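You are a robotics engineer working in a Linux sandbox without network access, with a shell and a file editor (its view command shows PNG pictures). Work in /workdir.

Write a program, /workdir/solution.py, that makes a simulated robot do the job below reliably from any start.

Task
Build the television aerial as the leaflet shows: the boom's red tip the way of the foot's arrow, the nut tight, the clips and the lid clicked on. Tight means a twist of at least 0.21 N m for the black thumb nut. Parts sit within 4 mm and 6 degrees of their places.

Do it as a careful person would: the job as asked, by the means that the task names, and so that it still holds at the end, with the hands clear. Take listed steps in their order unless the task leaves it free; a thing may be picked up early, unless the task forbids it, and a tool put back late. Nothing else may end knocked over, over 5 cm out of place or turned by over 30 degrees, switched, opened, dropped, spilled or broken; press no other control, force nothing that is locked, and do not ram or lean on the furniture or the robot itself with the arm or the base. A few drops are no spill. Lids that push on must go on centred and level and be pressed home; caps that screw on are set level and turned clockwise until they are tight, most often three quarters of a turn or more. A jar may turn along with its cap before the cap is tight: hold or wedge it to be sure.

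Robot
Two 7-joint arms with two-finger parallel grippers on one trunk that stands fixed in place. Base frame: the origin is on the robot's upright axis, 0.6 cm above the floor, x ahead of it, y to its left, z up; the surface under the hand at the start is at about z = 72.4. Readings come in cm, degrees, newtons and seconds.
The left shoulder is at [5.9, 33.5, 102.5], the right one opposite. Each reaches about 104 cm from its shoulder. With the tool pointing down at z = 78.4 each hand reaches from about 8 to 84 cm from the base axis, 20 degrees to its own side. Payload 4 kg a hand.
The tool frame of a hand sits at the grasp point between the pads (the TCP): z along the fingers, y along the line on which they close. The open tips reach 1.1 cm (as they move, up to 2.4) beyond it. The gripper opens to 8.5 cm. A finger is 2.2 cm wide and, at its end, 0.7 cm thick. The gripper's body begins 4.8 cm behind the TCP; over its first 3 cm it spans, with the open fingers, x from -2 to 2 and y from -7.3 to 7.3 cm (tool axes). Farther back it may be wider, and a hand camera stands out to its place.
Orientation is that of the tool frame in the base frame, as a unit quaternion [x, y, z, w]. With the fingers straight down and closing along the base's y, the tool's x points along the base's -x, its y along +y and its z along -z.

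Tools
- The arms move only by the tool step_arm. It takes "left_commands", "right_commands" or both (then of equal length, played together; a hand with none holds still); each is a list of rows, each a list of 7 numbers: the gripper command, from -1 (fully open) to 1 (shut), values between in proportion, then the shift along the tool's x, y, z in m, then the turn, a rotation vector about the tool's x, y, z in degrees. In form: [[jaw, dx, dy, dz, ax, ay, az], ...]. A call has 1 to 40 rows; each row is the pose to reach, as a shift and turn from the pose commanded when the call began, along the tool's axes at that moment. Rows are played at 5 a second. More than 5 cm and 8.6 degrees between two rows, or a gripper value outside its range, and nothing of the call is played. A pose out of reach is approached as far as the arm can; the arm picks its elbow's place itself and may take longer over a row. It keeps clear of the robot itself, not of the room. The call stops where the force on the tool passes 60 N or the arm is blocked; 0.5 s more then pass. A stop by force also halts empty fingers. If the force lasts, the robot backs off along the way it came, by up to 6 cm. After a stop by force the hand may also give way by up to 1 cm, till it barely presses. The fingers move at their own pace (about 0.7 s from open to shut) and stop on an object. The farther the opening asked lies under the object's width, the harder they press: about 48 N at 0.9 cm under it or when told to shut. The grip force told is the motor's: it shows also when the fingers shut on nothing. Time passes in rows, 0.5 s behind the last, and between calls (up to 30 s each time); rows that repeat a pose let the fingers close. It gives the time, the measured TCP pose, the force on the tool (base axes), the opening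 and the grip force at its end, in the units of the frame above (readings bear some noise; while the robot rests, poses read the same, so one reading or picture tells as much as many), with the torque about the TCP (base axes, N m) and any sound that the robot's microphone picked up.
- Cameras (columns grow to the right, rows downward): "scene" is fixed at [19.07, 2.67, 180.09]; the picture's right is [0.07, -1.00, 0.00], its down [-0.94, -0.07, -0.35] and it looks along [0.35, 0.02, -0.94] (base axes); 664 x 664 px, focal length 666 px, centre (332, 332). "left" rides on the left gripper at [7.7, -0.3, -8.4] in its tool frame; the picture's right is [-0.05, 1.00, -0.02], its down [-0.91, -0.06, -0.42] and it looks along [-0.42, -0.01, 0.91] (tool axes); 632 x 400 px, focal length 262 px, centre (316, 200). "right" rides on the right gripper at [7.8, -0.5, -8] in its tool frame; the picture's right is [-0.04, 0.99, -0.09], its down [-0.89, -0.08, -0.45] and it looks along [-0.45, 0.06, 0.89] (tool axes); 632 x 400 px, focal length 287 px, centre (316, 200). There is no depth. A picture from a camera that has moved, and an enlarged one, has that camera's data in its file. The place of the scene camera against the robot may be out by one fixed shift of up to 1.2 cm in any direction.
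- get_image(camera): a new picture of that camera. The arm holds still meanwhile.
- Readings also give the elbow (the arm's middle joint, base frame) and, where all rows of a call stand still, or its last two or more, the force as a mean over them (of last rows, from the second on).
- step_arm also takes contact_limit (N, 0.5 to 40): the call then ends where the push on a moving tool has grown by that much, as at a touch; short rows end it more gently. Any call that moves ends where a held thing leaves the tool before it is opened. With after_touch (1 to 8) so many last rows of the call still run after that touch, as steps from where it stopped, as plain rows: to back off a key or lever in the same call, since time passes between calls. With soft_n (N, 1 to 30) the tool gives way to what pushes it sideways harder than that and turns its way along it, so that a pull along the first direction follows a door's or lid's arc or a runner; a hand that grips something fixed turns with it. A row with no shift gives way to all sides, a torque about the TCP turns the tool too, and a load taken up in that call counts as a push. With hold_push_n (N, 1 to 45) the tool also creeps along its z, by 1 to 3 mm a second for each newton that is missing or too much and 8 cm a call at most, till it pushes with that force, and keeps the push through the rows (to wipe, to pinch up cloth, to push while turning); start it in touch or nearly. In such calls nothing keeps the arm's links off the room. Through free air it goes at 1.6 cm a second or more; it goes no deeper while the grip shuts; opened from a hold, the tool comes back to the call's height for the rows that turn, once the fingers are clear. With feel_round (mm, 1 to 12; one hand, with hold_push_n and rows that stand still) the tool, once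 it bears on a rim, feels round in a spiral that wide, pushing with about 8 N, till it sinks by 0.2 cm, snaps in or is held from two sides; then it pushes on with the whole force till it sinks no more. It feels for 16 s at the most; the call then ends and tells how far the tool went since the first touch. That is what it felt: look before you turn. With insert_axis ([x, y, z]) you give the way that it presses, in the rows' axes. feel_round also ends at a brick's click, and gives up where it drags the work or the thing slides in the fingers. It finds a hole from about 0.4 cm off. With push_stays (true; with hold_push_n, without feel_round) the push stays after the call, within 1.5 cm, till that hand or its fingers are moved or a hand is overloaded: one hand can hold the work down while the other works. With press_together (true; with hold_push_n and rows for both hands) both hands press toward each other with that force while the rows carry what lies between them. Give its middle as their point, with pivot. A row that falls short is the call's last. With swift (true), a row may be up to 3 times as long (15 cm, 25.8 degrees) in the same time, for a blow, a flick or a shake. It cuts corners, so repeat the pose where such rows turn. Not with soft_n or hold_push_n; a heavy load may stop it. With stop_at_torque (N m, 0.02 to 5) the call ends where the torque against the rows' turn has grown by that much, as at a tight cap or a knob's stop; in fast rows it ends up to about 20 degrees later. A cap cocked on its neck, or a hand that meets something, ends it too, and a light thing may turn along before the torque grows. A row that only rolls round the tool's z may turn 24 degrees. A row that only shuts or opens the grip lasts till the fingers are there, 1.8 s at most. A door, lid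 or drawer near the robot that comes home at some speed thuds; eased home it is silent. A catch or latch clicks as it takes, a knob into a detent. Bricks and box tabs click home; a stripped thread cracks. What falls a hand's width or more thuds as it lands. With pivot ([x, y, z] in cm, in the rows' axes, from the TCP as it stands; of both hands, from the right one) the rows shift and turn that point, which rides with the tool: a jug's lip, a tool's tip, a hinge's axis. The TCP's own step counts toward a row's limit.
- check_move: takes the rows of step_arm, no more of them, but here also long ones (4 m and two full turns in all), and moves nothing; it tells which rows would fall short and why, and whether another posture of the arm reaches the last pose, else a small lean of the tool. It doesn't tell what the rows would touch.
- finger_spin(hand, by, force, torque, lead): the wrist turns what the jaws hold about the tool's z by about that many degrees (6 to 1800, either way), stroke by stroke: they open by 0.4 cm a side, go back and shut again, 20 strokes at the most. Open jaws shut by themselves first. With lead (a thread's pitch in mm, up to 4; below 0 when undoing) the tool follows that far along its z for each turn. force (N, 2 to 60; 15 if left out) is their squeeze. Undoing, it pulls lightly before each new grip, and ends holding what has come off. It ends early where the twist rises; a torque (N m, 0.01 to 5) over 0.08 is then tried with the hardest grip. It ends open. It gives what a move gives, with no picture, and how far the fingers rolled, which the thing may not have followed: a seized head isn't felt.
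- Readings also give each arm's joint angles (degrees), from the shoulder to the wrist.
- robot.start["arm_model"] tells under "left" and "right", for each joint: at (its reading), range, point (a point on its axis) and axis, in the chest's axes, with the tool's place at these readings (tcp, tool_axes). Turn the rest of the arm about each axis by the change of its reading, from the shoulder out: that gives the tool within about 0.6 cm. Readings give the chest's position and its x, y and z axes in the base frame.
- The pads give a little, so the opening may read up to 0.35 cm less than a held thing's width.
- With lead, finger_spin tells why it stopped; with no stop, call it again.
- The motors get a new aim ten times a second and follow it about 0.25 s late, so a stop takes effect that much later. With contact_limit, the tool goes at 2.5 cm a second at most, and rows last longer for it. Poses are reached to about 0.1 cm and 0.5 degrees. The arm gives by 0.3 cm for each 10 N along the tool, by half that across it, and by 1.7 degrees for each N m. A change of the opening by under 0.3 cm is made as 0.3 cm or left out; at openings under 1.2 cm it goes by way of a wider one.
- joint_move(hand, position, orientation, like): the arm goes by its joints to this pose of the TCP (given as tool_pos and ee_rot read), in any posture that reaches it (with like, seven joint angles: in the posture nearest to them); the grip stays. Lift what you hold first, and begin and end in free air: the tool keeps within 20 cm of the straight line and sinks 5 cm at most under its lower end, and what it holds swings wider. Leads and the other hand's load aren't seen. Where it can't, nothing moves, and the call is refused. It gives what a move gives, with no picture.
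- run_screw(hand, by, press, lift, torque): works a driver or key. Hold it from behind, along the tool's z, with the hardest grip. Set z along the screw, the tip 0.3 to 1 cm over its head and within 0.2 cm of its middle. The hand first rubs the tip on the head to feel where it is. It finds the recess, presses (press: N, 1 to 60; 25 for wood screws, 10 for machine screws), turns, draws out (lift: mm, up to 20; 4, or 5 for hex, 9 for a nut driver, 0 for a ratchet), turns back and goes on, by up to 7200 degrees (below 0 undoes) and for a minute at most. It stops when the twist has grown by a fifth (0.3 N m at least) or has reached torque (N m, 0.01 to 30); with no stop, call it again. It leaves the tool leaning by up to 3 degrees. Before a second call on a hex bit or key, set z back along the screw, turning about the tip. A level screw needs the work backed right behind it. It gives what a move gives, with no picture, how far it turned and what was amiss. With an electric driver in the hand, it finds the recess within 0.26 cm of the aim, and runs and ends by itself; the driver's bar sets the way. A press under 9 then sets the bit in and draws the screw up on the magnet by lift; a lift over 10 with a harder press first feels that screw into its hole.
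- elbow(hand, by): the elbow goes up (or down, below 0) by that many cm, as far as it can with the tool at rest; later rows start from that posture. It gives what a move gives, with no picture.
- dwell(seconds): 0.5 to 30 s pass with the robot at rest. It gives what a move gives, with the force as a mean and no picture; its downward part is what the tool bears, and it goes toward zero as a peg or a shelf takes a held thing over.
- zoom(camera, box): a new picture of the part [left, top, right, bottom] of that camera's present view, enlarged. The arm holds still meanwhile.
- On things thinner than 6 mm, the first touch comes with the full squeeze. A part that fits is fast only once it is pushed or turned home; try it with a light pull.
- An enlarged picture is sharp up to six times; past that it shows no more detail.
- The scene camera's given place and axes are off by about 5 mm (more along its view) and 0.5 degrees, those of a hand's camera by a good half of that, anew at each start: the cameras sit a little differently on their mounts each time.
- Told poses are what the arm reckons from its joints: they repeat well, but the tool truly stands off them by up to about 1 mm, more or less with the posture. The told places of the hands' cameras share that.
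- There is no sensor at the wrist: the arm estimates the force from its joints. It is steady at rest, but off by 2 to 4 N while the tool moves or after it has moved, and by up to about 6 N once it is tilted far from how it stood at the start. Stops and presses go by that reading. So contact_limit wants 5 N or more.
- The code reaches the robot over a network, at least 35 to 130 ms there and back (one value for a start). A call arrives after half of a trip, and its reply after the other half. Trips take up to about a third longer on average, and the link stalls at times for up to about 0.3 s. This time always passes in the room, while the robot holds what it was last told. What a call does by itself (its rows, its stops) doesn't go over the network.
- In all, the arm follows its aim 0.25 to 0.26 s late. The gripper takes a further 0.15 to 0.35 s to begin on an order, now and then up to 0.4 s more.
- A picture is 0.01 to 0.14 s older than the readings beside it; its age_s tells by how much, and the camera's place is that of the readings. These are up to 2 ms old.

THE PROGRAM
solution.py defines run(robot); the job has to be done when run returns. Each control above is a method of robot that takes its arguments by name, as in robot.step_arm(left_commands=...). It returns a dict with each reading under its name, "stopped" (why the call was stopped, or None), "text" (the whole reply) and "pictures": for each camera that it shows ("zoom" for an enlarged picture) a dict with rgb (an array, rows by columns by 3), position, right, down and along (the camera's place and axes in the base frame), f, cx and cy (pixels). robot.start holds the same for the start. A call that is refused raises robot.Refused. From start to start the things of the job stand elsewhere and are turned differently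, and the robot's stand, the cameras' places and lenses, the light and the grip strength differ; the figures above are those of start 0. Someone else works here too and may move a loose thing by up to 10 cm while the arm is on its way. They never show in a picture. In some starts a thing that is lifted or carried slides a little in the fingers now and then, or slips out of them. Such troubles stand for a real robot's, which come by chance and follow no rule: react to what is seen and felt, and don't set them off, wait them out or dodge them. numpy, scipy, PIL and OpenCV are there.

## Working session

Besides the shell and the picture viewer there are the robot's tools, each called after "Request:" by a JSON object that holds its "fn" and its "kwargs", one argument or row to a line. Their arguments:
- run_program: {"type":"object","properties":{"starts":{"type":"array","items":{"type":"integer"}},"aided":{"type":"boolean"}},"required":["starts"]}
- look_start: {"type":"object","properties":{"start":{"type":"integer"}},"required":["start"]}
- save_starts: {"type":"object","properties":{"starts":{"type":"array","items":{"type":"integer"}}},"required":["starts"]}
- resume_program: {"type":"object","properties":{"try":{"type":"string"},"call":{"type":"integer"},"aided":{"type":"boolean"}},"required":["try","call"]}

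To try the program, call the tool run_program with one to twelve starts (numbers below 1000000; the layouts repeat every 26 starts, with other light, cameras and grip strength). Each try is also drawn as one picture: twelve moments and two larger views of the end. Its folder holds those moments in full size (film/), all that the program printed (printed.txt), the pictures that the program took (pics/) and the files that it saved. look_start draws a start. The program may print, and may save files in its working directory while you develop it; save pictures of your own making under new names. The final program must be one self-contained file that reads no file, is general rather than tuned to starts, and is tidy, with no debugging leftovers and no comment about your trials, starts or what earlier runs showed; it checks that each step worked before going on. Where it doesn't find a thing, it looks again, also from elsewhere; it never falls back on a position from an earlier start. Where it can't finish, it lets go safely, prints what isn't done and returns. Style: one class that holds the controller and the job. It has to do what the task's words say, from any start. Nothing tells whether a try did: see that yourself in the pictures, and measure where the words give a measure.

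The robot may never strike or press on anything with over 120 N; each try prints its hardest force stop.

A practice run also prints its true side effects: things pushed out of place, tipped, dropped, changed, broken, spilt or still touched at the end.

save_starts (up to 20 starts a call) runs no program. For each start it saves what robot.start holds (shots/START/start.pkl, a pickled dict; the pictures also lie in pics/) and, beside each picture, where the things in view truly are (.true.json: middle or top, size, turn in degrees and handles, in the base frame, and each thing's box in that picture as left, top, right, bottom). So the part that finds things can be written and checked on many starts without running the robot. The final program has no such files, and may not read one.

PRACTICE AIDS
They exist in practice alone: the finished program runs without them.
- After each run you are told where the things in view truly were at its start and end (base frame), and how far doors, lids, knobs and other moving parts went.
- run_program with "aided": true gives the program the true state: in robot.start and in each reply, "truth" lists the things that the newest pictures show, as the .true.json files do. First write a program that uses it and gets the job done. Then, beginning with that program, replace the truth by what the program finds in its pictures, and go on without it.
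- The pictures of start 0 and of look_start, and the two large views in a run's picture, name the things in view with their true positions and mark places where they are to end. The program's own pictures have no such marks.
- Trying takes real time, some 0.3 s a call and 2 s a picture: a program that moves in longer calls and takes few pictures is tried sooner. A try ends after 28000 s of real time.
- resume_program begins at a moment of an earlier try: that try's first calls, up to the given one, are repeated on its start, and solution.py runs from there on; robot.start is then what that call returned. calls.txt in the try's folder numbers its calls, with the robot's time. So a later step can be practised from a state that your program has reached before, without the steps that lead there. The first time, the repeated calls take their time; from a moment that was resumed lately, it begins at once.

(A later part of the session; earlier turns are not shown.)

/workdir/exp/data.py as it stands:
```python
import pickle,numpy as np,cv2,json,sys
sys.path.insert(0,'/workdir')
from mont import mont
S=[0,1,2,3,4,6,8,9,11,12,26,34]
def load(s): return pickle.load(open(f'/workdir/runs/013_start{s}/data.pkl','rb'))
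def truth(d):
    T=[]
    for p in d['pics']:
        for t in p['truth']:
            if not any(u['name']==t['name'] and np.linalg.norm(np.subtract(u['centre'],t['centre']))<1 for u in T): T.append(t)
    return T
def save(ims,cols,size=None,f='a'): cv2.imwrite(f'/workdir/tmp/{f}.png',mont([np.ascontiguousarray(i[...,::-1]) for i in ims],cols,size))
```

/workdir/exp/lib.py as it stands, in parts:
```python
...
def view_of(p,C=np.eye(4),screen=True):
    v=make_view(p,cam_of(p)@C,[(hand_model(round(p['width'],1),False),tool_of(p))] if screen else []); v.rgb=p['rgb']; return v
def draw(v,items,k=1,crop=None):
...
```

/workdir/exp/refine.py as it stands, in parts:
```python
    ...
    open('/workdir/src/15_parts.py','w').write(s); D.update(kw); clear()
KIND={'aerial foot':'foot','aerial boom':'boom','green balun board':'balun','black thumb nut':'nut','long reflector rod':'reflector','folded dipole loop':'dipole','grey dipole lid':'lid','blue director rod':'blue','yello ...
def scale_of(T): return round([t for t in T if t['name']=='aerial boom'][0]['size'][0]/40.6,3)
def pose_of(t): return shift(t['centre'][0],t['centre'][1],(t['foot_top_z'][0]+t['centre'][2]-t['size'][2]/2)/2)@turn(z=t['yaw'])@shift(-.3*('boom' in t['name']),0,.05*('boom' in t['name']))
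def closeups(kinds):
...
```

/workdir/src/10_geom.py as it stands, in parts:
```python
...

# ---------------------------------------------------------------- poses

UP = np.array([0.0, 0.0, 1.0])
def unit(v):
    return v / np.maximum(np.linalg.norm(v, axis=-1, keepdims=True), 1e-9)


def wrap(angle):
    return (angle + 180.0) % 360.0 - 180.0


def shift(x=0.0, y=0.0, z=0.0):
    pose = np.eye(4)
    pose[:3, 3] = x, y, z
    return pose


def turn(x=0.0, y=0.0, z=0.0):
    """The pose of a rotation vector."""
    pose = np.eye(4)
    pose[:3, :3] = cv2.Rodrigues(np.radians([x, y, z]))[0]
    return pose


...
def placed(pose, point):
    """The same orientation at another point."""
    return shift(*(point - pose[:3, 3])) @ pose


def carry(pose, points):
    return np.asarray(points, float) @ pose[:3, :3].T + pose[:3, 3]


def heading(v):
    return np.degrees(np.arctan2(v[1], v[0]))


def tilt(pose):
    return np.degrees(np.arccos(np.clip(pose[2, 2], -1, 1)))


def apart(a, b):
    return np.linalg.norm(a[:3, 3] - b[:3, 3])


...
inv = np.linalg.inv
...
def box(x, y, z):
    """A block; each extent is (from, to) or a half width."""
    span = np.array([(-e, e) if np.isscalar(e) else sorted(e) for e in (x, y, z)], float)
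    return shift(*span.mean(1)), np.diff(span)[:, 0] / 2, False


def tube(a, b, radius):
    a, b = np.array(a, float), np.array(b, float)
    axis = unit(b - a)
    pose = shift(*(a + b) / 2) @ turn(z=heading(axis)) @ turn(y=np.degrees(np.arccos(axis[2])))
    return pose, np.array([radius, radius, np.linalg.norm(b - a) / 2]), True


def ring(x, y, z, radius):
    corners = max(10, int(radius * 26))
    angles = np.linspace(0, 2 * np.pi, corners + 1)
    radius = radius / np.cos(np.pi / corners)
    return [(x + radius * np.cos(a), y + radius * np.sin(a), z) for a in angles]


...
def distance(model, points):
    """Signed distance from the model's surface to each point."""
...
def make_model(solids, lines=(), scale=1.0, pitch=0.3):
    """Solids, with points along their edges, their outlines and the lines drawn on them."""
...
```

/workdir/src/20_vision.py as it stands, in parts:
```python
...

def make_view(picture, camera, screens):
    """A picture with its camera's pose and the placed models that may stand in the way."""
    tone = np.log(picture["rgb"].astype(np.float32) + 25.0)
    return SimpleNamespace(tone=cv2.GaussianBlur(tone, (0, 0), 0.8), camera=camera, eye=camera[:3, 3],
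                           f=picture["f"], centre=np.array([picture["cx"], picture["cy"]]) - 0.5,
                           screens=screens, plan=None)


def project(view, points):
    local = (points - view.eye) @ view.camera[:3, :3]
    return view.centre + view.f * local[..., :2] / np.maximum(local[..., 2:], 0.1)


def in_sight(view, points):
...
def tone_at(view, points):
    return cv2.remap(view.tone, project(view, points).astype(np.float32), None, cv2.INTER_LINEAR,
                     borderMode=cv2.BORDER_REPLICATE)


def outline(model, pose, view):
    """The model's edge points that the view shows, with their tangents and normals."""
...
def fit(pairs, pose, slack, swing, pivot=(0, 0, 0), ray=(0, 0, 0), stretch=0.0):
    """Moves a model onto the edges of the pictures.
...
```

```bash
cd /workdir && cp src/15_parts.py exp/old_parts.py && cat > src/15_parts.py <<'E'
# ---------------------------------------------------------------- the kit, at its nominal size
# Each part's frame has its origin on the underside, x along the boom and z up.

ROD_LENGTH = {"reflector": 24.0, "blue": 14.0, "yellow": 12.5, "orange": 11.0}
RIBS = {"dipole": (-12.8,), "reflector": (-18.5,), "blue": (-7.6, -3.4), "yellow": (4.4, 8.8),
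        "orange": (13.2, 17.6)}
SIDES = (-1, 1)


@lru_cache(maxsize=None)
def part_model(kind, scale):
    solids = [box(0.79, (side * 0.82, side * 1.18), (0, 1.0)) for side in SIDES]
    lines = []
    if kind in ROD_LENGTH:
        solids += [box(0.79, 1.18, (1.0, 2.98))]
        solids += [tube((0, side * 1.18, 2.35), (0, side * ROD_LENGTH[kind] / 2, 2.35), 0.34) for side in SIDES]
    elif kind == "dipole":
        solids += [box(0.79, 1.18, (1.0, 1.7)), box(2.0, 2.3, (1.7, 1.93))]
        bend = [(1.2 * np.cos(a), 9.0 + 1.2 * np.sin(a)) for a in np.linspace(0, np.pi, 5)]
        for side in SIDES:
            wire = [(x, side * y, 2.5) for x, y in [(1.2, 2.3), *bend, (-1.2, 2.3)]]
            solids += [tube(a, b, 0.29) for a, b in zip(wire, wire[1:])]
            solids += [box((side * 1.77, side * 2.0), 2.3, (1.93, 3.3)),
                       box(1.77, (side * 2.07, side * 2.3), (1.93, 3.3))]
    elif kind == "foot":
        solids = [box(8.44, 5.44, (0, 1.2)), tube((0, 0, 1.2), (0, 0, 5.0), 1.2), box(1.59, 1.21, (5.0, 5.5)),
                  tube((0, 0, 5.5), (0, 0, 7.75), 0.31)]
        for side in SIDES:
            solids += [box(1.59, (side * 0.95, side * 1.21), (5.5, 6.4)),
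                       box(1.59, (side * 0.79, side * 0.95), (5.5, 6.1))]
        lines = [[(4.33, 1.1, 1.2), (7.03, 0, 1.2), (4.33, -1.1, 1.2), (4.33, 1.1, 1.2)], ring(0, 0, 8.1, 0.21)]
    elif kind == "boom":
        solids = [box((-20.0, 19.4), 0.74, (0, 1.5)), box((19.4, 20.6), 0.78, (-0.03, 1.53))]
        lines = [ring(0, 0, z, 0.36) for z in (0, 1.5)]
        for x in itertools.chain(*RIBS.values()):
            solids += [box((x - 0.21, x + 0.21), 0.61, (1.5, 1.6))]
            lines += [[(x, -0.61, 1.9), (x, 0.61, 1.9)]]
    elif kind == "nut":
        solids = [tube((0, 0, 0.6), (0, 0, 1.8), 1.4), tube((0, 0, 0), (0, 0, 0.6), 0.85)]
        lines = [ring(0, 0, z, 0.31) for z in (0, 1.8)]
    elif kind == "lid":
        solids = [box(2.27, 2.57, (0, 1.35))]
    else:
        solids = [box(1.58, 1.88, (0, 0.16)), box(0.62, 0.7, (0.16, 1.48))]
        lines = [ring(1.1 * u, 1.4 * v, 0.16, 0.28) for u in SIDES for v in SIDES]
        lines += [[(-0.62, y + side * 0.05, 1.56), (0.62, y + side * 0.05, 1.56)]
                  for y in (-0.35, 0, 0.35) for side in SIDES]
    return make_model(solids, lines, scale)


def tip_reach(opening):
    """How far the fingertips stand out beyond the TCP."""
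    return np.sqrt(5.63 ** 2 - (opening / 2 - 0.6) ** 2) - 3.19


@lru_cache(maxsize=None)
def pad_model(opening):
    """Those edges of the finger pads that the hand's camera sees."""
    tip, lines = tip_reach(opening), []
    root, corner = tip - 3.75, tip - 0.45
    for side in SIDES:
        inner, lining, outer = (side * (opening / 2 + depth) for depth in (0, 0.15, 0.657))
        lines += [[(1.1, lining, corner), (1.1, lining, root), (1.1, outer, root), (1.1, outer, corner)],
                  [(0.97, inner, tip - 0.173), (0.97, outer, tip - 0.173)],
                  [(0.6, inner, tip), (-0.6, inner, tip)], [(-1.1, inner, corner), (-1.1, inner, root)]]
    return make_model([], lines, pitch=0.1)


@lru_cache(maxsize=None)
def hand_model(opening, with_camera=True):
    half, tip = opening / 2, tip_reach(opening)
    solids = [box(1.95, 6.3 + half / 4, (-9.5, -4.8)), box(3.8, 4.3, (-32, -7.5))]
    for side in SIDES:
        solids += [box(1.1, (side * half, side * (half + 0.7)), (tip - 3.75, tip)),
                   box(0.75, (side * half, side * (half + 1.4)), (tip - 3.75, tip - 0.45)),
                   box(1.95, (side * half, side * (half + 3.3)), (-4.8, tip - 3.75))]
    if with_camera:
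        solids += [box((3.8, 11.5), 2.5, (-19, -7.5)), box((-7, -3.8), 2.5, (-15, -9))]
    return make_model(solids, pitch=0.5)


E
cat > src/25_find.py <<'E'
# ---------------------------------------------------------------- finding things in wide pictures

RED, YELLOW, BLUE, GREEN = (1, -1, 0), (0.3, 0.7, -1), (-0.3, -0.7, 1), (-0.5, 1, -0.5)
DARK, LIGHT = (0.2, -1, -0.2), (0.4, 0.3, 0.3)
UPRIGHT, ON_SIDE, OVERTURNED = turn(), turn(y=90), turn(y=180)

# The patch that gives a part away: its colour, its least and greatest width, and its place on the part.
PATCHES = {"foot": (RED, 0.7, 3.5, (5.2, 0, 1.2)), "boom": (RED, 0.7, 3.5, (20.0, 0, 1.1)),
           "orange": (RED, 1.0, 4.5, (0, 0, 1.9)), "yellow": (YELLOW, 1.0, 4.5, (0, 0, 1.9)),
           "blue": (BLUE, 1.0, 4.5, (0, 0, 1.9)), "dipole": (LIGHT, 2.0, 8.0, (0, 0, 2.5)),
           "lid": (DARK, 2.6, 8.0, (0, 0, 0.9)), "reflector": (DARK, 1.0, 4.5, (0, 0, 1.9)),
           "nut": (DARK, 1.2, 4.5, (0, 0, 1.1)), "balun": (GREEN, 1.2, 6.0, (0, 0, 0.2))}


def on_level(view, pixels, z):
    """Where the rays of the pixels meet the height z."""
    rays = np.c_[(pixels - view.centre) / view.f, np.ones(len(pixels))] @ view.camera[:3, :3].T
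    return view.eye + rays * (z - view.eye[2]) / np.minimum(rays[:, 2:], -0.05)


def disc(width):
    return cv2.getStructuringElement(cv2.MORPH_ELLIPSE, (int(width) | 1,) * 2)


def find_board(views):
    """The green board: the pose of its top's middle (y along its length) and its half sizes."""
    step = 0.4
    grid = np.stack(np.meshgrid(np.arange(30, 100, step), np.arange(-70, 75, step), 0.0), -1)[:, :, 0]
    level = min(view.eye[2] for view in views) - SURVEY_RANGE
    seen = np.array([in_sight(view, grid.reshape(-1, 3) + level * UP).reshape(grid.shape[:2]) for view in views])
    seen = ndimage.minimum_filter(seen, (1, 11, 11))
    count = np.maximum(seen.sum(0), 1)
    limits = [np.percentile((tone_at(view, grid + level * UP) @ GREEN)[mask], (25, 92)).mean()
              for view, mask in zip(views, seen)]

    def share(z):
        return sum((tone_at(view, grid + z * UP) @ GREEN > limit) & mask
                   for view, limit, mask in zip(views, limits, seen)) / count

    z = min(level + np.arange(-4, 4, 0.2), key=lambda z: (count * (0.25 - (share(z) - 0.5) ** 2)).sum())
    green = cv2.morphologyEx((share(z) > 0.5).astype(np.uint8), cv2.MORPH_OPEN, disc(3))
    labels, _ = ndimage.label(cv2.morphologyEx(green, cv2.MORPH_CLOSE, disc(9)))
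    points = grid[labels == 1 + np.bincount(labels.ravel())[1:].argmax()]
    spans = {yaw: np.percentile(carry(turn(z=-yaw), points), (0.3, 99.7), axis=0) for yaw in np.arange(-30, 30, 0.25)}
    yaw = min(spans, key=lambda yaw: np.ptp(spans[yaw], axis=0)[:2].prod())
    pose, half = turn(z=yaw) @ shift(*spans[yaw].mean(0)[:2], z), np.ptp(spans[yaw], axis=0)[:2] / 2 + 0.2
    for _ in range(2):
        for axis in (0, 1):
            edges = [[np.r_[half * np.roll([side, end], axis), 0] for end in SIDES] for side in SIDES]
            found = fit([(make_model([], edges, pitch=0.1), view) for view in views], pose,
                        np.roll([0.4, 0.01], axis).tolist() + [0.2], (0.05, 0.05, 0.3), stretch=0.4 / half[axis])
            pose, half[axis] = found.pose, half[axis] * found.growth
    return SimpleNamespace(pose=levelled(pose), half=half, score=found.score)


def ground_level(board, point):
    """The board's top over the board, the mat's elsewhere."""
    inside = (np.abs(carry(inv(board.pose), point)[:2]) < board.half).all()
    return board.pose[2, 3] - (0.0 if inside else BOARD_THICKNESS)


def coarse(view, level):
    """The view at a millimetre a pixel, with a map of its edges for each of twelve directions."""
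    if view.coarse is None:
        factor = min(1.0, (view.eye[2] - level) / view.f / 0.1)
        tone = cv2.resize(view.tone, None, fx=factor, fy=factor, interpolation=cv2.INTER_AREA)
        down, right = np.gradient(tone, axis=(0, 1))
        slopes = [np.linalg.norm(np.float32(np.cos(a)) * down - np.float32(np.sin(a)) * right, axis=2)
                  for a in np.arange(12) * np.pi / 12]
        edges = [np.maximum(slopes[k] - 1.5 * slopes[k - 6] - 0.003, 0) for k in range(12)]
        edges = [cv2.GaussianBlur(cv2.dilate(edge / (edge + 0.025), disc(3)), (0, 0), 1.0) for edge in edges]
        view.coarse = SimpleNamespace(**{**vars(view), "tone": tone, "edges": np.array(edges), "f": view.f * factor,
                                         "centre": (view.centre + 0.5) * factor - 0.5})
    return view.coarse


def patches(view, kind, level):
    """Spots that have the colour and size of the part's patch, as (strength, pixel)."""
    colour, least, greatest, _ = PATCHES[kind]
    per_cm = view.f / (view.eye[2] - level)
    tone = cv2.GaussianBlur(view.tone @ np.float32(colour), (0, 0), 1.0)
    tone = cv2.morphologyEx(tone, cv2.MORPH_CLOSE, disc(per_cm * (2.2 if kind == "balun" else 1.0)))
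    relief = cv2.morphologyEx(tone, cv2.MORPH_OPEN, disc(least * per_cm))
    relief -= cv2.morphologyEx(tone, cv2.MORPH_OPEN, np.ones((int(greatest * per_cm) | 1,) * 2))
    relief = cv2.GaussianBlur(relief, (0, 0), greatest * per_cm / 8)
    peaks = np.argwhere((relief == ndimage.maximum_filter(relief, int(2 * per_cm))) & (relief > 0.03))
    return [(relief[row, column], np.array([[column, row]])) for row, column in peaks]


def guesses(view, kind, scale, pixel, board, raised):
    """The likeliest poses of a part whose patch is at the pixel, as (match, pose)."""
    model, anchor = part_model(kind, scale), np.multiply(PATCHES[kind][3], scale)
    level = ground_level(board, on_level(view, pixel, board.pose[2, 3] + 1 + raised)[0]) + raised
    step = min(10.0, np.degrees(0.35 / np.linalg.norm(model.points - anchor, axis=1).max()))
    nudges = np.array(list(itertools.product(range(-10, 11, 2), repeat=2)))
    found = []
    for rest, sweep in resting_ways(kind):
        height = carry(rest, anchor)[2] - carry(rest, model.points)[:, 2].min()
        spot, tried = on_level(view, pixel, level + height)[0], []
        for yaw in np.arange(0, sweep, step):
            pose = shift(*spot) @ turn(z=yaw) @ rest @ shift(*-anchor)
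            points, tangents, _ = outline(model, pose, view)
            at = project(view, points)
            way = np.rint(heading((project(view, points + 0.1 * tangents) - at).T) / 15).astype(int) % 12
            at = np.clip(np.rint(at).astype(int) + nudges[:, None], 0, np.array(view.tone.shape[1::-1]) - 1)
            match = view.edges[way, at[..., 1], at[..., 0]].sum(1) / (len(way) + 0.1 * len(model.points))
            moved = on_level(view, pixel + nudges[match.argmax()], spot[2])[0] - spot
            tried.append((match.max(), shift(*moved) @ pose))
        matches = np.array([match for match, _ in tried])
        peaks = matches == ndimage.maximum_filter1d(matches, int(60 / step), mode="wrap")
        found += itertools.compress(tried, peaks)
    return sorted(found, key=lambda guess: -guess[0])


def resting_ways(kind):
    """The faces that a part can lie on, each with the turn after which it looks the same again."""
    if kind in ROD_LENGTH:
        return [(UPRIGHT, 180), (ON_SIDE, 360), (OVERTURNED, 180)]
    return [(UPRIGHT, {"foot": 360, "boom": 360, "nut": 1}.get(kind, 180))]


E
python - <<'E'
s=open('/workdir/src/20_vision.py').read()
s=s.replace("plan=None","coarse=None")
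open('/workdir/src/20_vision.py','w').write(s)
s=open('/workdir/src/10_geom.py').read()
s=s.replace('''def apart(a, b):''','''def levelled(pose):
    """The pose with its steepest axis set upright."""
    axis = pose[:3, np.abs(pose[2, :3]).argmax()]
    across = np.cross(axis * np.sign(axis[2]), UP)
    return placed(turn(*unit(across) * np.degrees(np.arcsin(np.linalg.norm(across)))) @ pose, pose[:3, 3])


def apart(a, b):''')
s=s.replace('''# ---------------------------------------------------------------- poses
''','''SURVEY_RANGE = 40.0
BOARD_THICKNESS = 0.8

# ---------------------------------------------------------------- poses
''')
open('/workdir/src/10_geom.py','w').write(s)
E
cd exp && cat > t8.py <<'E'
from refine import *
CAL=pickle.load(open('cal.pkl','rb'))
for s in S:
    d=load(s); T=truth(d); sc=scale_of(T)
    V=[view_of(p,CAL[s,p['hand']]) for p in d['pics'] if p['tag']=='survey']
    t0=time.time(); b=find_board(V); t=[t for t in T if 'work board' in t['name']][0]
    print(s,b.pose[:3,3]-[*t['centre'][:2],t['foot_top_z'][1]],'%.1f'%wrap(heading(b.pose[:3,0])-t['yaw']-90),b.half*2-t['size'][1::-1],'%.2f %.1fs'%(b.score,time.time()-t0),end=' | ')
    z=b.pose[2,3]; t0=time.time()
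    for k in PATCHES:
        P=[]
        for v in V:
            c=coarse(v,z)
            for st,px in patches(c,k,z):
                p=on_level(c,px,z+1.2); l=carry(inv(b.pose),p[0])
                if in_sight(c,p)[0] and -42<l[0]<20 and abs(l[1])<52: P.append((st,p[0]))
        P.sort(key=lambda x:-x[0]); U=[]
        for st,p in P:
            if all(np.linalg.norm(p-q)>2 for q in U): U.append(p)
        for t in T:
            if KIND.get(t['name'])==k:
                a=carry(pose_of(t),np.multiply(PATCHES[k][3],sc)) if k in('foot','boom') else np.array(t['centre'])
                print(k[:3],next((i for i,p in enumerate(U) if np.linalg.norm((p-a)[:2])<2),None),end=' ')
    print('%.1f'%(time.time()-t0))
E
python t8.py
```

```text
0 [ 0.07 -0.05 -0.22] -0.3 [-0.4  -0.37] 0.82 1.1s | foo 1 boo 0 ora 0 ora 1 yel 1 yel 0 blu 2 blu 0 dip 3 lid 17 ref 3 nut 5 bal 2 3.0
1 [-7.43  2.27  0.04] -0.2 [17.69  3.58] 0.52 1.0s | foo 3 boo 0 ora 2 ora 1 yel 1 yel 0 blu 0 blu 1 dip 0 lid 20 ref 7 nut None bal 2 2.1
2 [-0.35 10.71 -0.49] 0.1 [-0.08 21.72] 0.73 1.2s | foo 1 boo 0 ora 2 ora 1 yel None yel 0 blu 1 blu 0 dip 0 lid 19 ref 10 nut 6 bal 2 3.1
3 [-0.04 -0.06 -0.23] 0.3 [-0.03  0.04] 0.90 1.2s | foo 3 boo 2 ora 1 ora 0 yel 1 yel 0 blu 1 blu 0 dip 2 lid None ref 19 nut 3 bal 2 2.9
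4 [-0.02  0.09 -0.25] -0.0 [-0.05 -0.04] 0.89 1.1s | foo 1 boo 0 ora 2 ora 0 yel 1 yel 0 blu 1 blu 0 dip 5 lid None ref 3 nut 4 bal 3 2.9
6 [-2.5   0.68  2.09] 0.4 [-6.09 -2.13] 0.62 1.1s | foo 0 boo 1 ora 1 ora 2 yel None yel 0 blu 0 blu None dip 2 lid None ref None nut 10 bal 4 2.0
8 [ 0.03  0.12 -0.26] 0.3 [-0.12 -0.15] 0.91 1.2s | foo 2 boo 1 ora 0 ora 4 yel 1 yel 0 blu 2 blu 0 dip 1 lid None ref 4 nut 3 bal 3 3.0
9 [-14.24  -6.28  -0.55] 4.8 [21.88 14.84] 0.33 1.2s | foo 1 boo 0 ora 2 ora 3 yel 1 yel 0 blu 0 blu 1 dip None lid 15 ref 3 nut 5 bal 3 3.0
11 [-6.   -6.84  0.49] -8.4 [12.96 21.66] 0.33 1.1s | foo 2 boo 1 ora 0 ora 1 yel 1 yel 0 blu 0 blu 1 dip 0 lid 6 ref 34 nut 5 bal 22 2.6
12 [-0.17  0.11 -0.21] 0.1 [-0.19 -0.05] 0.89 1.2s | foo 1 boo 0 ora 1 ora 5 yel 1 yel 0 blu 2 blu 1 dip 0 lid None ref 5 nut 9 bal 2 3.0
26 [ 0.05 -0.04 -0.1 ] -0.3 [-1.03 -0.38] 0.80 1.2s | foo 1 boo 0 ora 0 ora 2 yel 1 yel 0 blu 2 blu 0 dip 0 lid None ref 2 nut 4 bal 2 2.4
34 [-0.09  0.06 -0.27] 0.2 [-0.15 -0.09] 0.86 1.2s | foo 2 boo 0 ora 0 ora None yel 1 yel 0 blu 1 blu 0 dip 1 lid None ref 3 nut 2 bal 3 2.3
```

```bash
cd /workdir/exp && cat > v1.py <<'E'
from lib import *
ims=[]
for s in (1,2,6,9,11):
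    ps=[p for p in load(s)['pics'] if p['tag']=='survey']
    for i in (1,4):
        g=np.log(ps[i]['rgb']+25.)@np.array(GREEN)
        ims+=[ps[i]['rgb'][:600],np.dstack([np.clip(g*500+80,0,255).astype('u1')]*3)[:600]]
save(ims,4,480)
E
python v1.py
```

```text
(no output)
```

View /workdir/tmp/a.png

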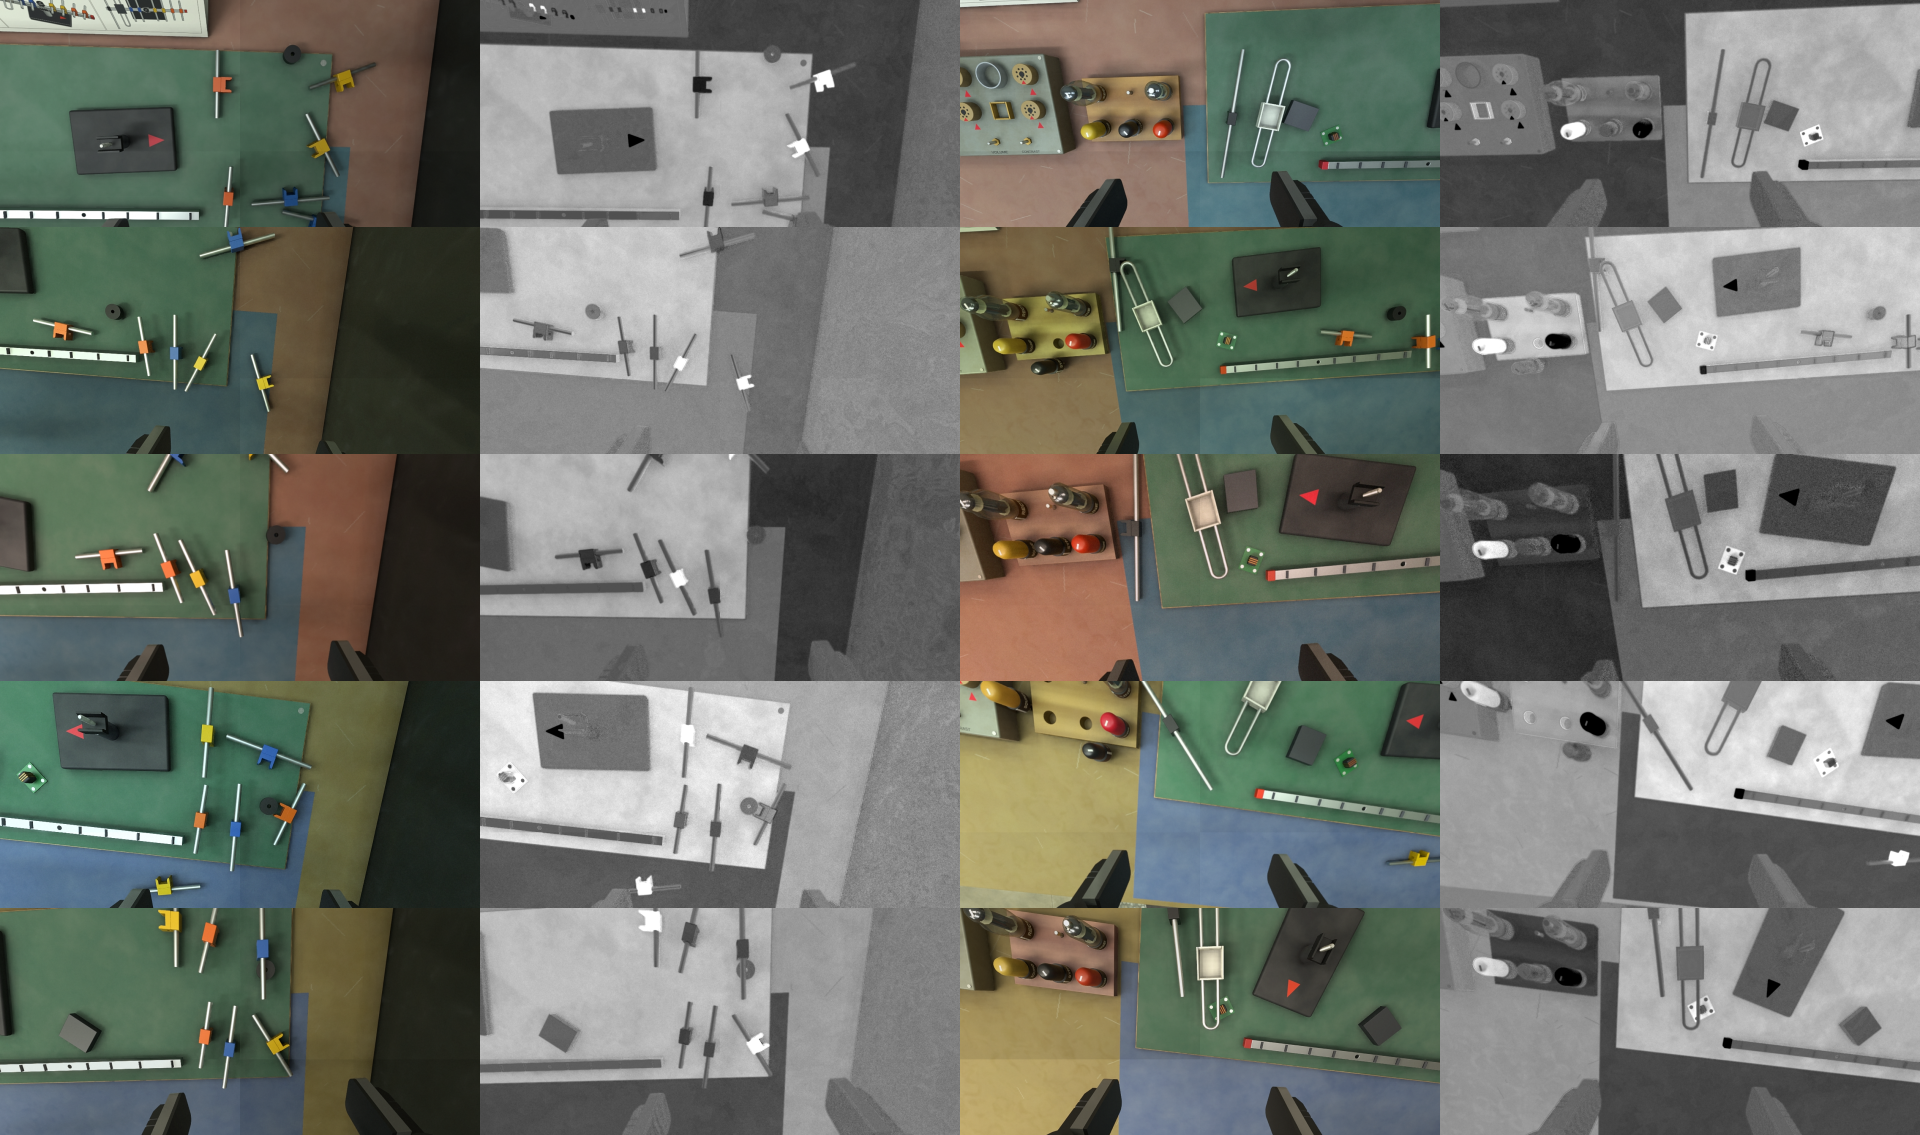

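```bash
cd /workdir && python - <<'E'
s=open('src/25_find.py').read()
a=s.index('RED, YELLOW'); b=s.index('def on_level')
s=s[:a]+'''RED, YELLOW, BLUE, GREEN = (1, -1, 0), (0.3, 0.7, -1), (-0.3, -0.7, 1), (-0.5, 1, -0.5)
LIGHT, GREY = (0.4, 0.3, 0.3), None
HUE = np.float32([[1, -1, 0], [0, 1, -1], [0.12, 0.12, 0.12]]).T
UPRIGHT, ON_SIDE, OVERTURNED = turn(), turn(y=90), turn(y=180)

# The patch that gives a part away: its colour, its least width, its reach, and its place on the part.
PATCHES = {"foot": (RED, 1.0, 2.2, (5.2, 0, 1.2)), "boom": (RED, 0.6, 1.8, (20.0, 0, 1.1)),
           "orange": (RED, 1.0, 2.6, (0, 0, 1.9)), "yellow": (YELLOW, 1.0, 2.6, (0, 0, 1.9)),
           "blue": (BLUE, 1.0, 2.6, (0, 0, 1.9)), "dipole": (LIGHT, 2.0, 4.0, (0, 0, 2.5)),
           "lid": (GREY, 3.0, 4.0, (0, 0, 0.9)), "reflector": (GREY, 0.9, 2.4, (0, 0, 1.9)),
           "nut": (GREY, 1.4, 2.2, (0, 0, 1.1)), "balun": (GREEN, 1.8, 3.0, (0, 0, 0.2))}


'''+s[b:]
a=s.index('    limits = [np.perc'); b=s.index('    z = min(level')
s=s[:a]+'''    greens = {}
    for hand in {view.hand for view in views}:
        hues = np.vstack([tone_at(view, grid + level * UP)[mask] @ HUE[:, :2]
                          for view, mask in zip(views, seen) if view.hand == hand])
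        greenness = np.minimum(-hues[:, 0], hues[:, 1])
        greens[hand] = np.median(hues[greenness > np.percentile(greenness, 80)], 0)

    def share(z):
        return sum((np.linalg.norm(tone_at(view, grid + z * UP) @ HUE[:, :2] - greens[view.hand], axis=2) < 0.09) & mask
                   for view, mask in zip(views, seen)) / count

'''+s[b:]
a=s.index('    colour, least, greatest'); b=s.index('def guesses')
s=s[:a]+'''    colour, least, reach, _ = PATCHES[kind]
    per_cm = view.f / (view.eye[2] - level) / 2
    tone = cv2.medianBlur(((view.tone - 3.15) * 100).astype(np.uint8), int(3.6 * least * per_cm) | 1)
    tone = tone[::2, ::2] / np.float32(100)
    around = np.array([tone - np.roll(tone, np.rint(reach * per_cm * np.r_[np.cos(a), np.sin(a)]).astype(int), (0, 1))
                       for a in np.arange(16) * np.pi / 8])
    contrast = np.linalg.norm(around @ HUE, axis=3) if colour is GREY else around @ np.float32(colour)
    relief = np.sort(contrast, axis=0)[2:6].mean(0)
    if colour is GREY:
        relief *= (np.linalg.norm(tone @ HUE[:, :2], axis=2) < 0.25) & (around.mean((0, 3)) < 0.3)
    relief = cv2.GaussianBlur(np.maximum(relief, 0), (0, 0), reach * per_cm / 4)
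    peaks = np.argwhere((relief == ndimage.maximum_filter(relief, int(2 * per_cm))) & (relief > 0.015))
    return [(relief[row, column], 2 * np.array([[column, row]])) for row, column in peaks]


'''+s[b:]
open('src/25_find.py','w').write(s)
s=open('src/20_vision.py').read()
s=s.replace("def make_view(picture, camera, screens):","def make_view(picture, hand, camera, screens):").replace("screens=screens,","hand=hand, screens=screens,")
open('src/20_vision.py','w').write(s)
s=open('exp/lib.py').read()
s=s.replace("make_view(p,","make_view(p,p['hand'],")
open('exp/lib.py','w').write(s)
E
cd exp; python t8.py
```

```text
0 [0.21 0.25 1.75] -0.7 [-1.36 -4.17] 0.55 1.5s | foo 2 boo 1 ora None ora 5 yel 1 yel 0 blu 1 blu 0 dip 1 lid 0 ref 9 nut 0 bal 13 4.7
1 [-0.16  0.   -0.21] -0.3 [-0.2  -0.15] 0.87 1.4s | foo 3 boo 0 ora 1 ora 0 yel 1 yel 0 blu 0 blu 1 dip 0 lid 2 ref 7 nut 1 bal 2 4.0
2 [-0.12 -0.04 -0.39] -0.1 [-0.08  0.22] 0.79 1.5s | foo 1 boo 0 ora 1 ora 2 yel 0 yel 1 blu 0 blu 1 dip 0 lid 7 ref 11 nut 1 bal 19 6.0
3 [-0.04 -0.06 -0.23] 0.3 [-0.03  0.04] 0.90 1.6s | foo 3 boo 0 ora 1 ora 0 yel 1 yel 0 blu 1 blu 0 dip 0 lid 10 ref 6 nut 0 bal 2 5.1
4 [-0.02  0.09 -0.25] -0.0 [-0.05 -0.04] 0.89 1.5s | foo 1 boo 1 ora 2 ora 3 yel 1 yel 0 blu 0 blu 1 dip 2 lid 18 ref 2 nut 0 bal 2 4.9
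6 [-2.65  0.13  1.41] 0.5 [-6.23 -2.42] 0.58 1.4s | foo 0 boo 1 ora 1 ora 2 yel None yel 0 blu 0 blu None dip 0 lid 14 ref 13 nut 0 bal 23 3.6
8 [ 0.03  0.12 -0.26] 0.3 [-0.12 -0.15] 0.91 1.5s | foo 2 boo 1 ora 0 ora 3 yel 1 yel 0 blu 1 blu 0 dip 0 lid 2 ref 0 nut 0 bal None 5.1
9 [-1.2   0.18 -0.29] 0.1 [-2.26  0.11] 0.84 1.4s | foo 0 boo 0 ora 2 ora 3 yel 1 yel 0 blu 0 blu 1 dip 0 lid 3 ref 9 nut 1 bal 2 4.9
11 [-0.96 -0.01 -0.25] 0.4 [-2.37 -0.36] 0.86 1.5s | foo 0 boo 1 ora 0 ora 1 yel 2 yel 0 blu 0 blu 1 dip 0 lid 1 ref 4 nut 0 bal 26 4.5
12 [-0.17  0.11 -0.21] 0.1 [-0.19 -0.05] 0.89 1.5s | foo 1 boo 0 ora 1 ora 7 yel 0 yel 1 blu 1 blu 0 dip 0 lid 1 ref 1 nut 8 bal 2 5.1
26 [-0.09 -0.02 -0.23] -0.3 [-0.12 -0.31] 0.79 1.5s | foo 2 boo 1 ora 0 ora 3 yel 1 yel 0 blu 1 blu 0 dip 0 lid 0 ref 0 nut 0 bal 12 4.4
34 [-0.08  0.03 -0.24] 0.3 [-0.14 -0.15] 0.85 1.5s | foo 2 boo 1 ora 0 ora None yel 1 yel 0 blu 0 blu 1 dip 0 lid 0 ref 2 nut 0 bal None 4.1
```

```bash
cd /workdir && python - <<'E'
s=open('src/25_find.py').read()
s=s.replace('"balun": (GREEN, 1.8, 3.0,','"balun": (GREEN, 0.3, 4.0,').replace('"lid": (GREY, 3.0, 4.0','"lid": (GREY, 2.0, 4.0')
a=s.index('def find_board'); b=s.index('def coarse')
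s=s[:a]+'''def find_board(views, level):
    """The green board: the pose of its top's middle (y along its length) and its half sizes."""
    step = 0.25
    grid = np.stack(np.meshgrid(np.arange(30, 100, step), np.arange(-70, 75, step), level), -1)[:, :, 0]
    votes = np.zeros(grid.shape[:2])
    for hand in {view.hand for view in views}:
        own = [view for view in views if view.hand == hand]
        seen = np.array([in_sight(view, grid.reshape(-1, 3)).reshape(votes.shape) for view in own])
        hues = np.array([cv2.medianBlur(tone_at(view, grid), 3) @ HUE[:, :2] for view in own])
        greenness = np.minimum(-hues[seen][:, 0], hues[seen][:, 1])
        green = np.median(hues[seen][greenness > np.percentile(greenness, 70)], 0)
        votes += (np.where(np.linalg.norm(hues - green, axis=3) < 0.1, 1.1, -1) * seen).sum(0)
    green = cv2.morphologyEx((votes > 0).astype(np.uint8), cv2.MORPH_OPEN, disc(5))
    labels, _ = ndimage.label(cv2.morphologyEx(green, cv2.MORPH_CLOSE, disc(15)))
    points = grid[labels == 1 + np.bincount(labels.ravel(), minlength=2)[1:].argmax()]
    spans = {yaw: np.percentile(carry(turn(z=-yaw), points), (0.2, 99.8), axis=0) for yaw in np.arange(-30, 30, 0.25)}
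    yaw = min(spans, key=lambda yaw: np.ptp(spans[yaw], axis=0)[:2].prod())
    return SimpleNamespace(pose=turn(z=yaw) @ shift(*spans[yaw].mean(0)), half=np.ptp(spans[yaw], axis=0)[:2] / 2 + 0.1)


def ground_level(board, point):
    """The board's top over the board, the mat's elsewhere."""
    inside = (np.abs(carry(inv(board.pose), point)[:2]) < board.half).all()
    return board.pose[2, 3] - (0.0 if inside else BOARD_THICKNESS)


def in_work_area(board, point):
    x, y, _ = carry(inv(board.pose), point)
    return -30 - board.half[0] < x < board.half[0] + 8 and -14 - board.half[1] < y < board.half[1] + 6


'''+s[b:]
s+='''def colour_name(views, point):
    """Which of the clips' colours the views show at the point."""
    tones = [tone_at(view, point[None, None])[0, 0] for view in views if in_sight(view, point[None])[0]]
    red, yellow, _ = np.median(tones, 0) @ HUE if tones else (0, 0, 0)
    if red + yellow > 0.55:
        return "orange" if red > 0.45 * yellow else "yellow"
    return "blue" if red + yellow < -0.3 else "grey"


def search(views, kind, scale, board, known=(), near=None, raised=0.0):
    """Fits of a part to the views, from its most telling patch on; known things are passed over."""
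    level, model = board.pose[2, 3] + raised, part_model(kind, scale)
    anchor, spots = np.multiply(PATCHES[kind][3], scale), []
    for view in views:
        small = coarse(view, level)
        for strength, pixel in patches(small, kind, level):
            ray = np.vstack([on_level(small, pixel, level + z) for z in np.arange(-1, 8.5, 0.5)])
            if (in_work_area(board, ray[4]) and in_sight(view, ray[4:5])[0]
                    and all(distance(thing.model, carry(inv(thing.pose), ray)).min() > 0 for thing in known)):
                away = 0 if near is None else np.linalg.norm(ray[4] - near)
                spots.append((strength / (1 + away / 10), ray[4], small, pixel))
    tried = []
    for _, spot, small, pixel in sorted(spots, key=lambda spot: -spot[0]):
        if sum(np.linalg.norm(spot - other) < 2 for other in tried) > 1:
            continue
        tried.append(spot)
        likely = guesses(small, kind, scale, pixel, board, raised)
        fits = [fit([(model, view) for view in views], pose, 0.25, (5, 5, 2), anchor, 0.8 * unit(spot - small.eye))
                for match, pose in likely[:4] if match > max(0.2, 0.8 * likely[0][0])]
        if fits:
            found = max(fits, key=lambda found: found.score)
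            found.match, found.eye = likely[0][0], small.eye
            if kind not in ROD_LENGTH or colour_name(views, carry(found.pose, anchor)) == kind.replace("reflector", "grey"):
                yield found


'''
open('src/25_find.py','w').write(s)
E
cd exp; cat > t8.py <<'E'
from refine import *
CAL=pickle.load(open('cal.pkl','rb'))
def centre(k,sc,P):
    m=part_model(k,sc); return carry(P,(m.points.min(0)+m.points.max(0))/2)
for s in map(int,sys.argv[1:]):
    d=load(s); T=truth(d); sc=scale_of(T)
    V=[view_of(p,CAL[s,p['hand']]) for p in d['pics'] if p['tag']=='survey']
    t0=time.time(); t=[t for t in T if 'work board' in t['name']][0]; b=find_board(V,t['foot_top_z'][1])
    out=[f"{s} {b.pose[:2,3]-t['centre'][:2]} {b.half*2-t['size'][1::-1]}"]
    known=[]
    for k in ('foot','boom','yellow','yellow','orange','orange','blue','blue','dipole','balun','reflector','lid','nut'):
        o=k[:3]; best=None
        for i,f in enumerate(search(V,k,sc,b,known)):
            c=centre(k,sc,f.pose); t=min([t for t in T if KIND.get(t['name'])==k],key=lambda t:np.linalg.norm(t['centre']-c)); e=np.linalg.norm(t['centre']-c)
            ok=e<.5 and abs(t['tilt']-tilt(f.pose))<10
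            o+=' %s%.0f/%.0f'%('' if ok else 'x' if e>2 else '?',f.match*100,f.score*100)
            if ok: o+=' e%.0f'%(e*100); known.append(SimpleNamespace(model=part_model(k,sc),pose=f.pose)); break
            if i>4: break
        out.append(o)
    print(' | '.join(out),'%.0fs'%(time.time()-t0),flush=True)
E
export OMP_NUM_THREADS=1 OPENBLAS_NUM_THREADS=1; python t8.py 0 1 2 3 4 6 & python t8.py 8 9 11 12 26 34; wait
```

```text
0 [ 0.05 -0.2 ] [-0.4 -1.3] | foo x25/30 x26/27 66/76 e26 | boo 65/84 e18 | yel 71/81 e21 | yel 69/73 e20 | ora 66/80 e22 | ora 70/76 e19 | blu 62/74 e15 | blu 70/77 e9 | dip x33/46 70/68 e13 | bal x37/54 x38/46 68/76 e8 | ref 68/86 e13 | lid x56/62 76/85 e11 | nut 74/88 e12 15s
8 [0.04 0.13] [-0.29 -0.76] | foo x29/32 x31/40 x26/33 71/82 e9 | boo 74/86 e11 | yel 63/83 e18 | yel 72/79 e21 | ora 67/77 e21 | ora 68/82 e14 | blu 62/80 e17 | blu 66/81 e16 | dip 72/65 e3 | bal x26/46 x28/40 41/73 e31 | ref 64/76 e10 | lid x47/54 x48/60 75/90 e18 | nut 72/93 e14 16s
9 [-0.3   0.09] [-0.62 -0.57] | foo 64/81 e17 | boo 73/86 e12 | yel 68/79 e13 | yel 68/81 e26 | ora 71/78 e24 | ora 69/73 e19 | blu 69/78 e31 | blu 68/76 e22 | dip 64/74 e17 | bal 63/86 e9 | ref x41/52 x43/43 x36/44 x31/42 x41/51 x41/54 | lid x44/51 x35/43 x37/47 x38/50 x41/42 x25/49 | nut x46/47 74/87 e18 15s
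1 [-0.18  0.05] [-0.3  -0.67] | foo x27/33 x26/33 x22/29 x24/30 x27/28 x31/31 | boo 65/88 e6 | yel 69/74 e7 | yel 64/78 e17 | ora 70/80 e10 | ora 70/76 e15 | blu 68/77 e9 | blu 69/85 e9 | dip 72/66 e8 | bal 65/80 e12 | ref x43/51 x48/62 x40/47 x34/42 x34/39 x46/54 | lid x34/46 x41/42 77/91 e10 | nut x49/58 75/89 e13 17s
2 [-0.16 -0.08] [-0.15 -0.44] | foo x28/38 68/82 e6 | boo 71/92 e27 | yel 70/73 e19 | yel 70/78 e30 | ora 68/82 e26 | ora 69/86 e19 | blu 69/75 e33 | blu 67/81 e26 | dip 72/72 e14 | bal 70/78 e13 | ref x31/40 x28/40 x50/53 x40/53 x31/45 x39/51 | lid x25/38 x31/51 x32/46 x25/42 x53/60 x39/48 | nut 72/90 e23 20s
11 [-0.02  0.01] [-0.61 -0.74] | foo 69/78 e20 | boo ?72/90 ?74/91 x27/38 x30/43 x34/40 x30/47 | yel 73/81 e23 | yel 69/84 e31 | ora 70/79 e14 | ora 67/70 e23 | blu 69/74 e18 | blu 69/79 e21 | dip 73/71 e14 | bal x35/44 x29/41 73/81 e26 | ref x35/42 x31/44 x47/45 x29/48 62/76 e8 | lid x33/41 x22/48 x40/49 x40/47 71/88 e14 | nut 51/68 e26 24s
12 [-0.19  0.03] [-0.35 -0.58] | foo x34/39 x31/36 67/84 e1 | boo 63/86 e7 | yel 74/88 e12 | yel 70/83 e14 | ora 68/84 e12 | ora 67/85 e10 | blu 71/87 e11 | blu 67/83 e15 | dip 72/68 e16 | bal 68/83 e6 | ref 69/83 e12 | lid x40/49 x48/55 x21/50 68/91 e6 | nut x28/43 x47/58 x28/46 x37/44 x28/42 x40/52 14s
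3 [-0.05 -0.08] [-0.31 -0.55] | foo x26/31 x27/34 x26/32 x24/28 x29/29 69/82 e7 | boo 68/89 e11 | yel 66/83 e14 | yel 70/83 e14 | ora 72/81 e16 | ora 72/80 e19 | blu 69/84 e7 | blu 66/78 e18 | dip 72/74 e12 | bal 55/81 e17 | ref x37/52 x42/53 x35/38 x29/39 x29/34 65/78 e18 | lid x37/48 x45/58 x48/57 x36/51 x27/38 x36/43 | nut 73/91 e9 20s
26 [-0.07 -0.11] [-0.31 -1.08] | foo x34/35 x28/38 x29/37 x26/38 71/86 e7 | boo 71/89 e9 | yel 73/80 e16 | yel 71/87 e10 | ora 70/90 e10 | ora 69/80 e12 | blu 64/76 e12 | blu 69/71 e8 | dip 72/72 e9 | bal 71/85 e10 | ref 64/90 e10 | lid x56/64 x58/63 72/88 e14 | nut 73/94 e5 14s
4 [-0.04  0.03] [-0.38 -0.66] | foo x26/34 70/84 e19 | boo 67/92 e10 | yel 69/77 e13 | yel 61/77 e5 | ora 65/81 e12 | ora 69/88 e15 | blu 66/77 e11 | blu 68/81 e15 | dip 72/71 e2 | bal 60/80 e14 | ref x36/46 64/80 e19 | lid x47/56 x38/63 x48/54 x53/60 x36/53 x40/54 | nut 62/89 e17 13s
6 [-2.32  0.25] [-4.43 -0.49] | foo 69/85 e16 | boo 71/93 e13 | yel 68/74 e13 | yel | ora 68/76 e12 | ora 70/78 e11 | blu 68/73 e16 | blu | dip 74/68 e15 | bal x29/48 69/84 e17 | ref x31/42 62/88 e11 | lid x30/47 x47/51 x38/46 x50/55 x48/51 x55/61 | nut 72/83 e9 40s
34 [-0.1   0.15] [-0.31 -0.47] | foo x30/33 x32/44 x31/34 73/74 e16 | boo 73/77 e17 | yel 63/69 e19 | yel 76/66 e20 | ora ?68/62 ?69/62 | ora ?68/62 ?69/62 | blu 63/68 e20 | blu 62/68 e17 | dip 73/64 e16 | bal x46/50 x37/37 63/74 e22 | ref x39/40 x39/38 64/74 e10 | lid x35/56 x47/57 77/91 e25 | nut 70/69 e24 71s
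```

```bash
cd /workdir/exp; cat > v2.py <<'E'
from refine import *
CAL=pickle.load(open('cal.pkl','rb'))
ims=[]
for s,k,vs in ((2,'lid',(3,4)),(3,'lid',(4,5)),(9,'reflector',(4,5)),(1,'reflector',(4,5)),(12,'nut',(1,2)),(6,'lid',(4,5))):
    d=load(s); T=truth(d); sc=scale_of(T)
    V=[view_of(p,CAL[s,p['hand']]) for p in d['pics'] if p['tag']=='survey']
    t=[t for t in T if 'work board' in t['name']][0]; z=t['foot_top_z'][1]
    for i in vs:
        c=coarse(V[i],z); im=np.clip(np.exp(c.tone)-25,0,255).astype('u1'); f=640/im.shape[1]; im=cv2.resize(im,None,fx=f,fy=f)
        for st,px in sorted(patches(c,k,z),key=lambda a:-a[0])[:12]:
            cv2.putText(im,'%.0f'%(st*100),tuple((px[0]*f).astype(int)),0,.5,(255,0,255),2)
        ims.append(im[:300])
save(ims,3)
E
python v2.py
```

```text
(no output)
```

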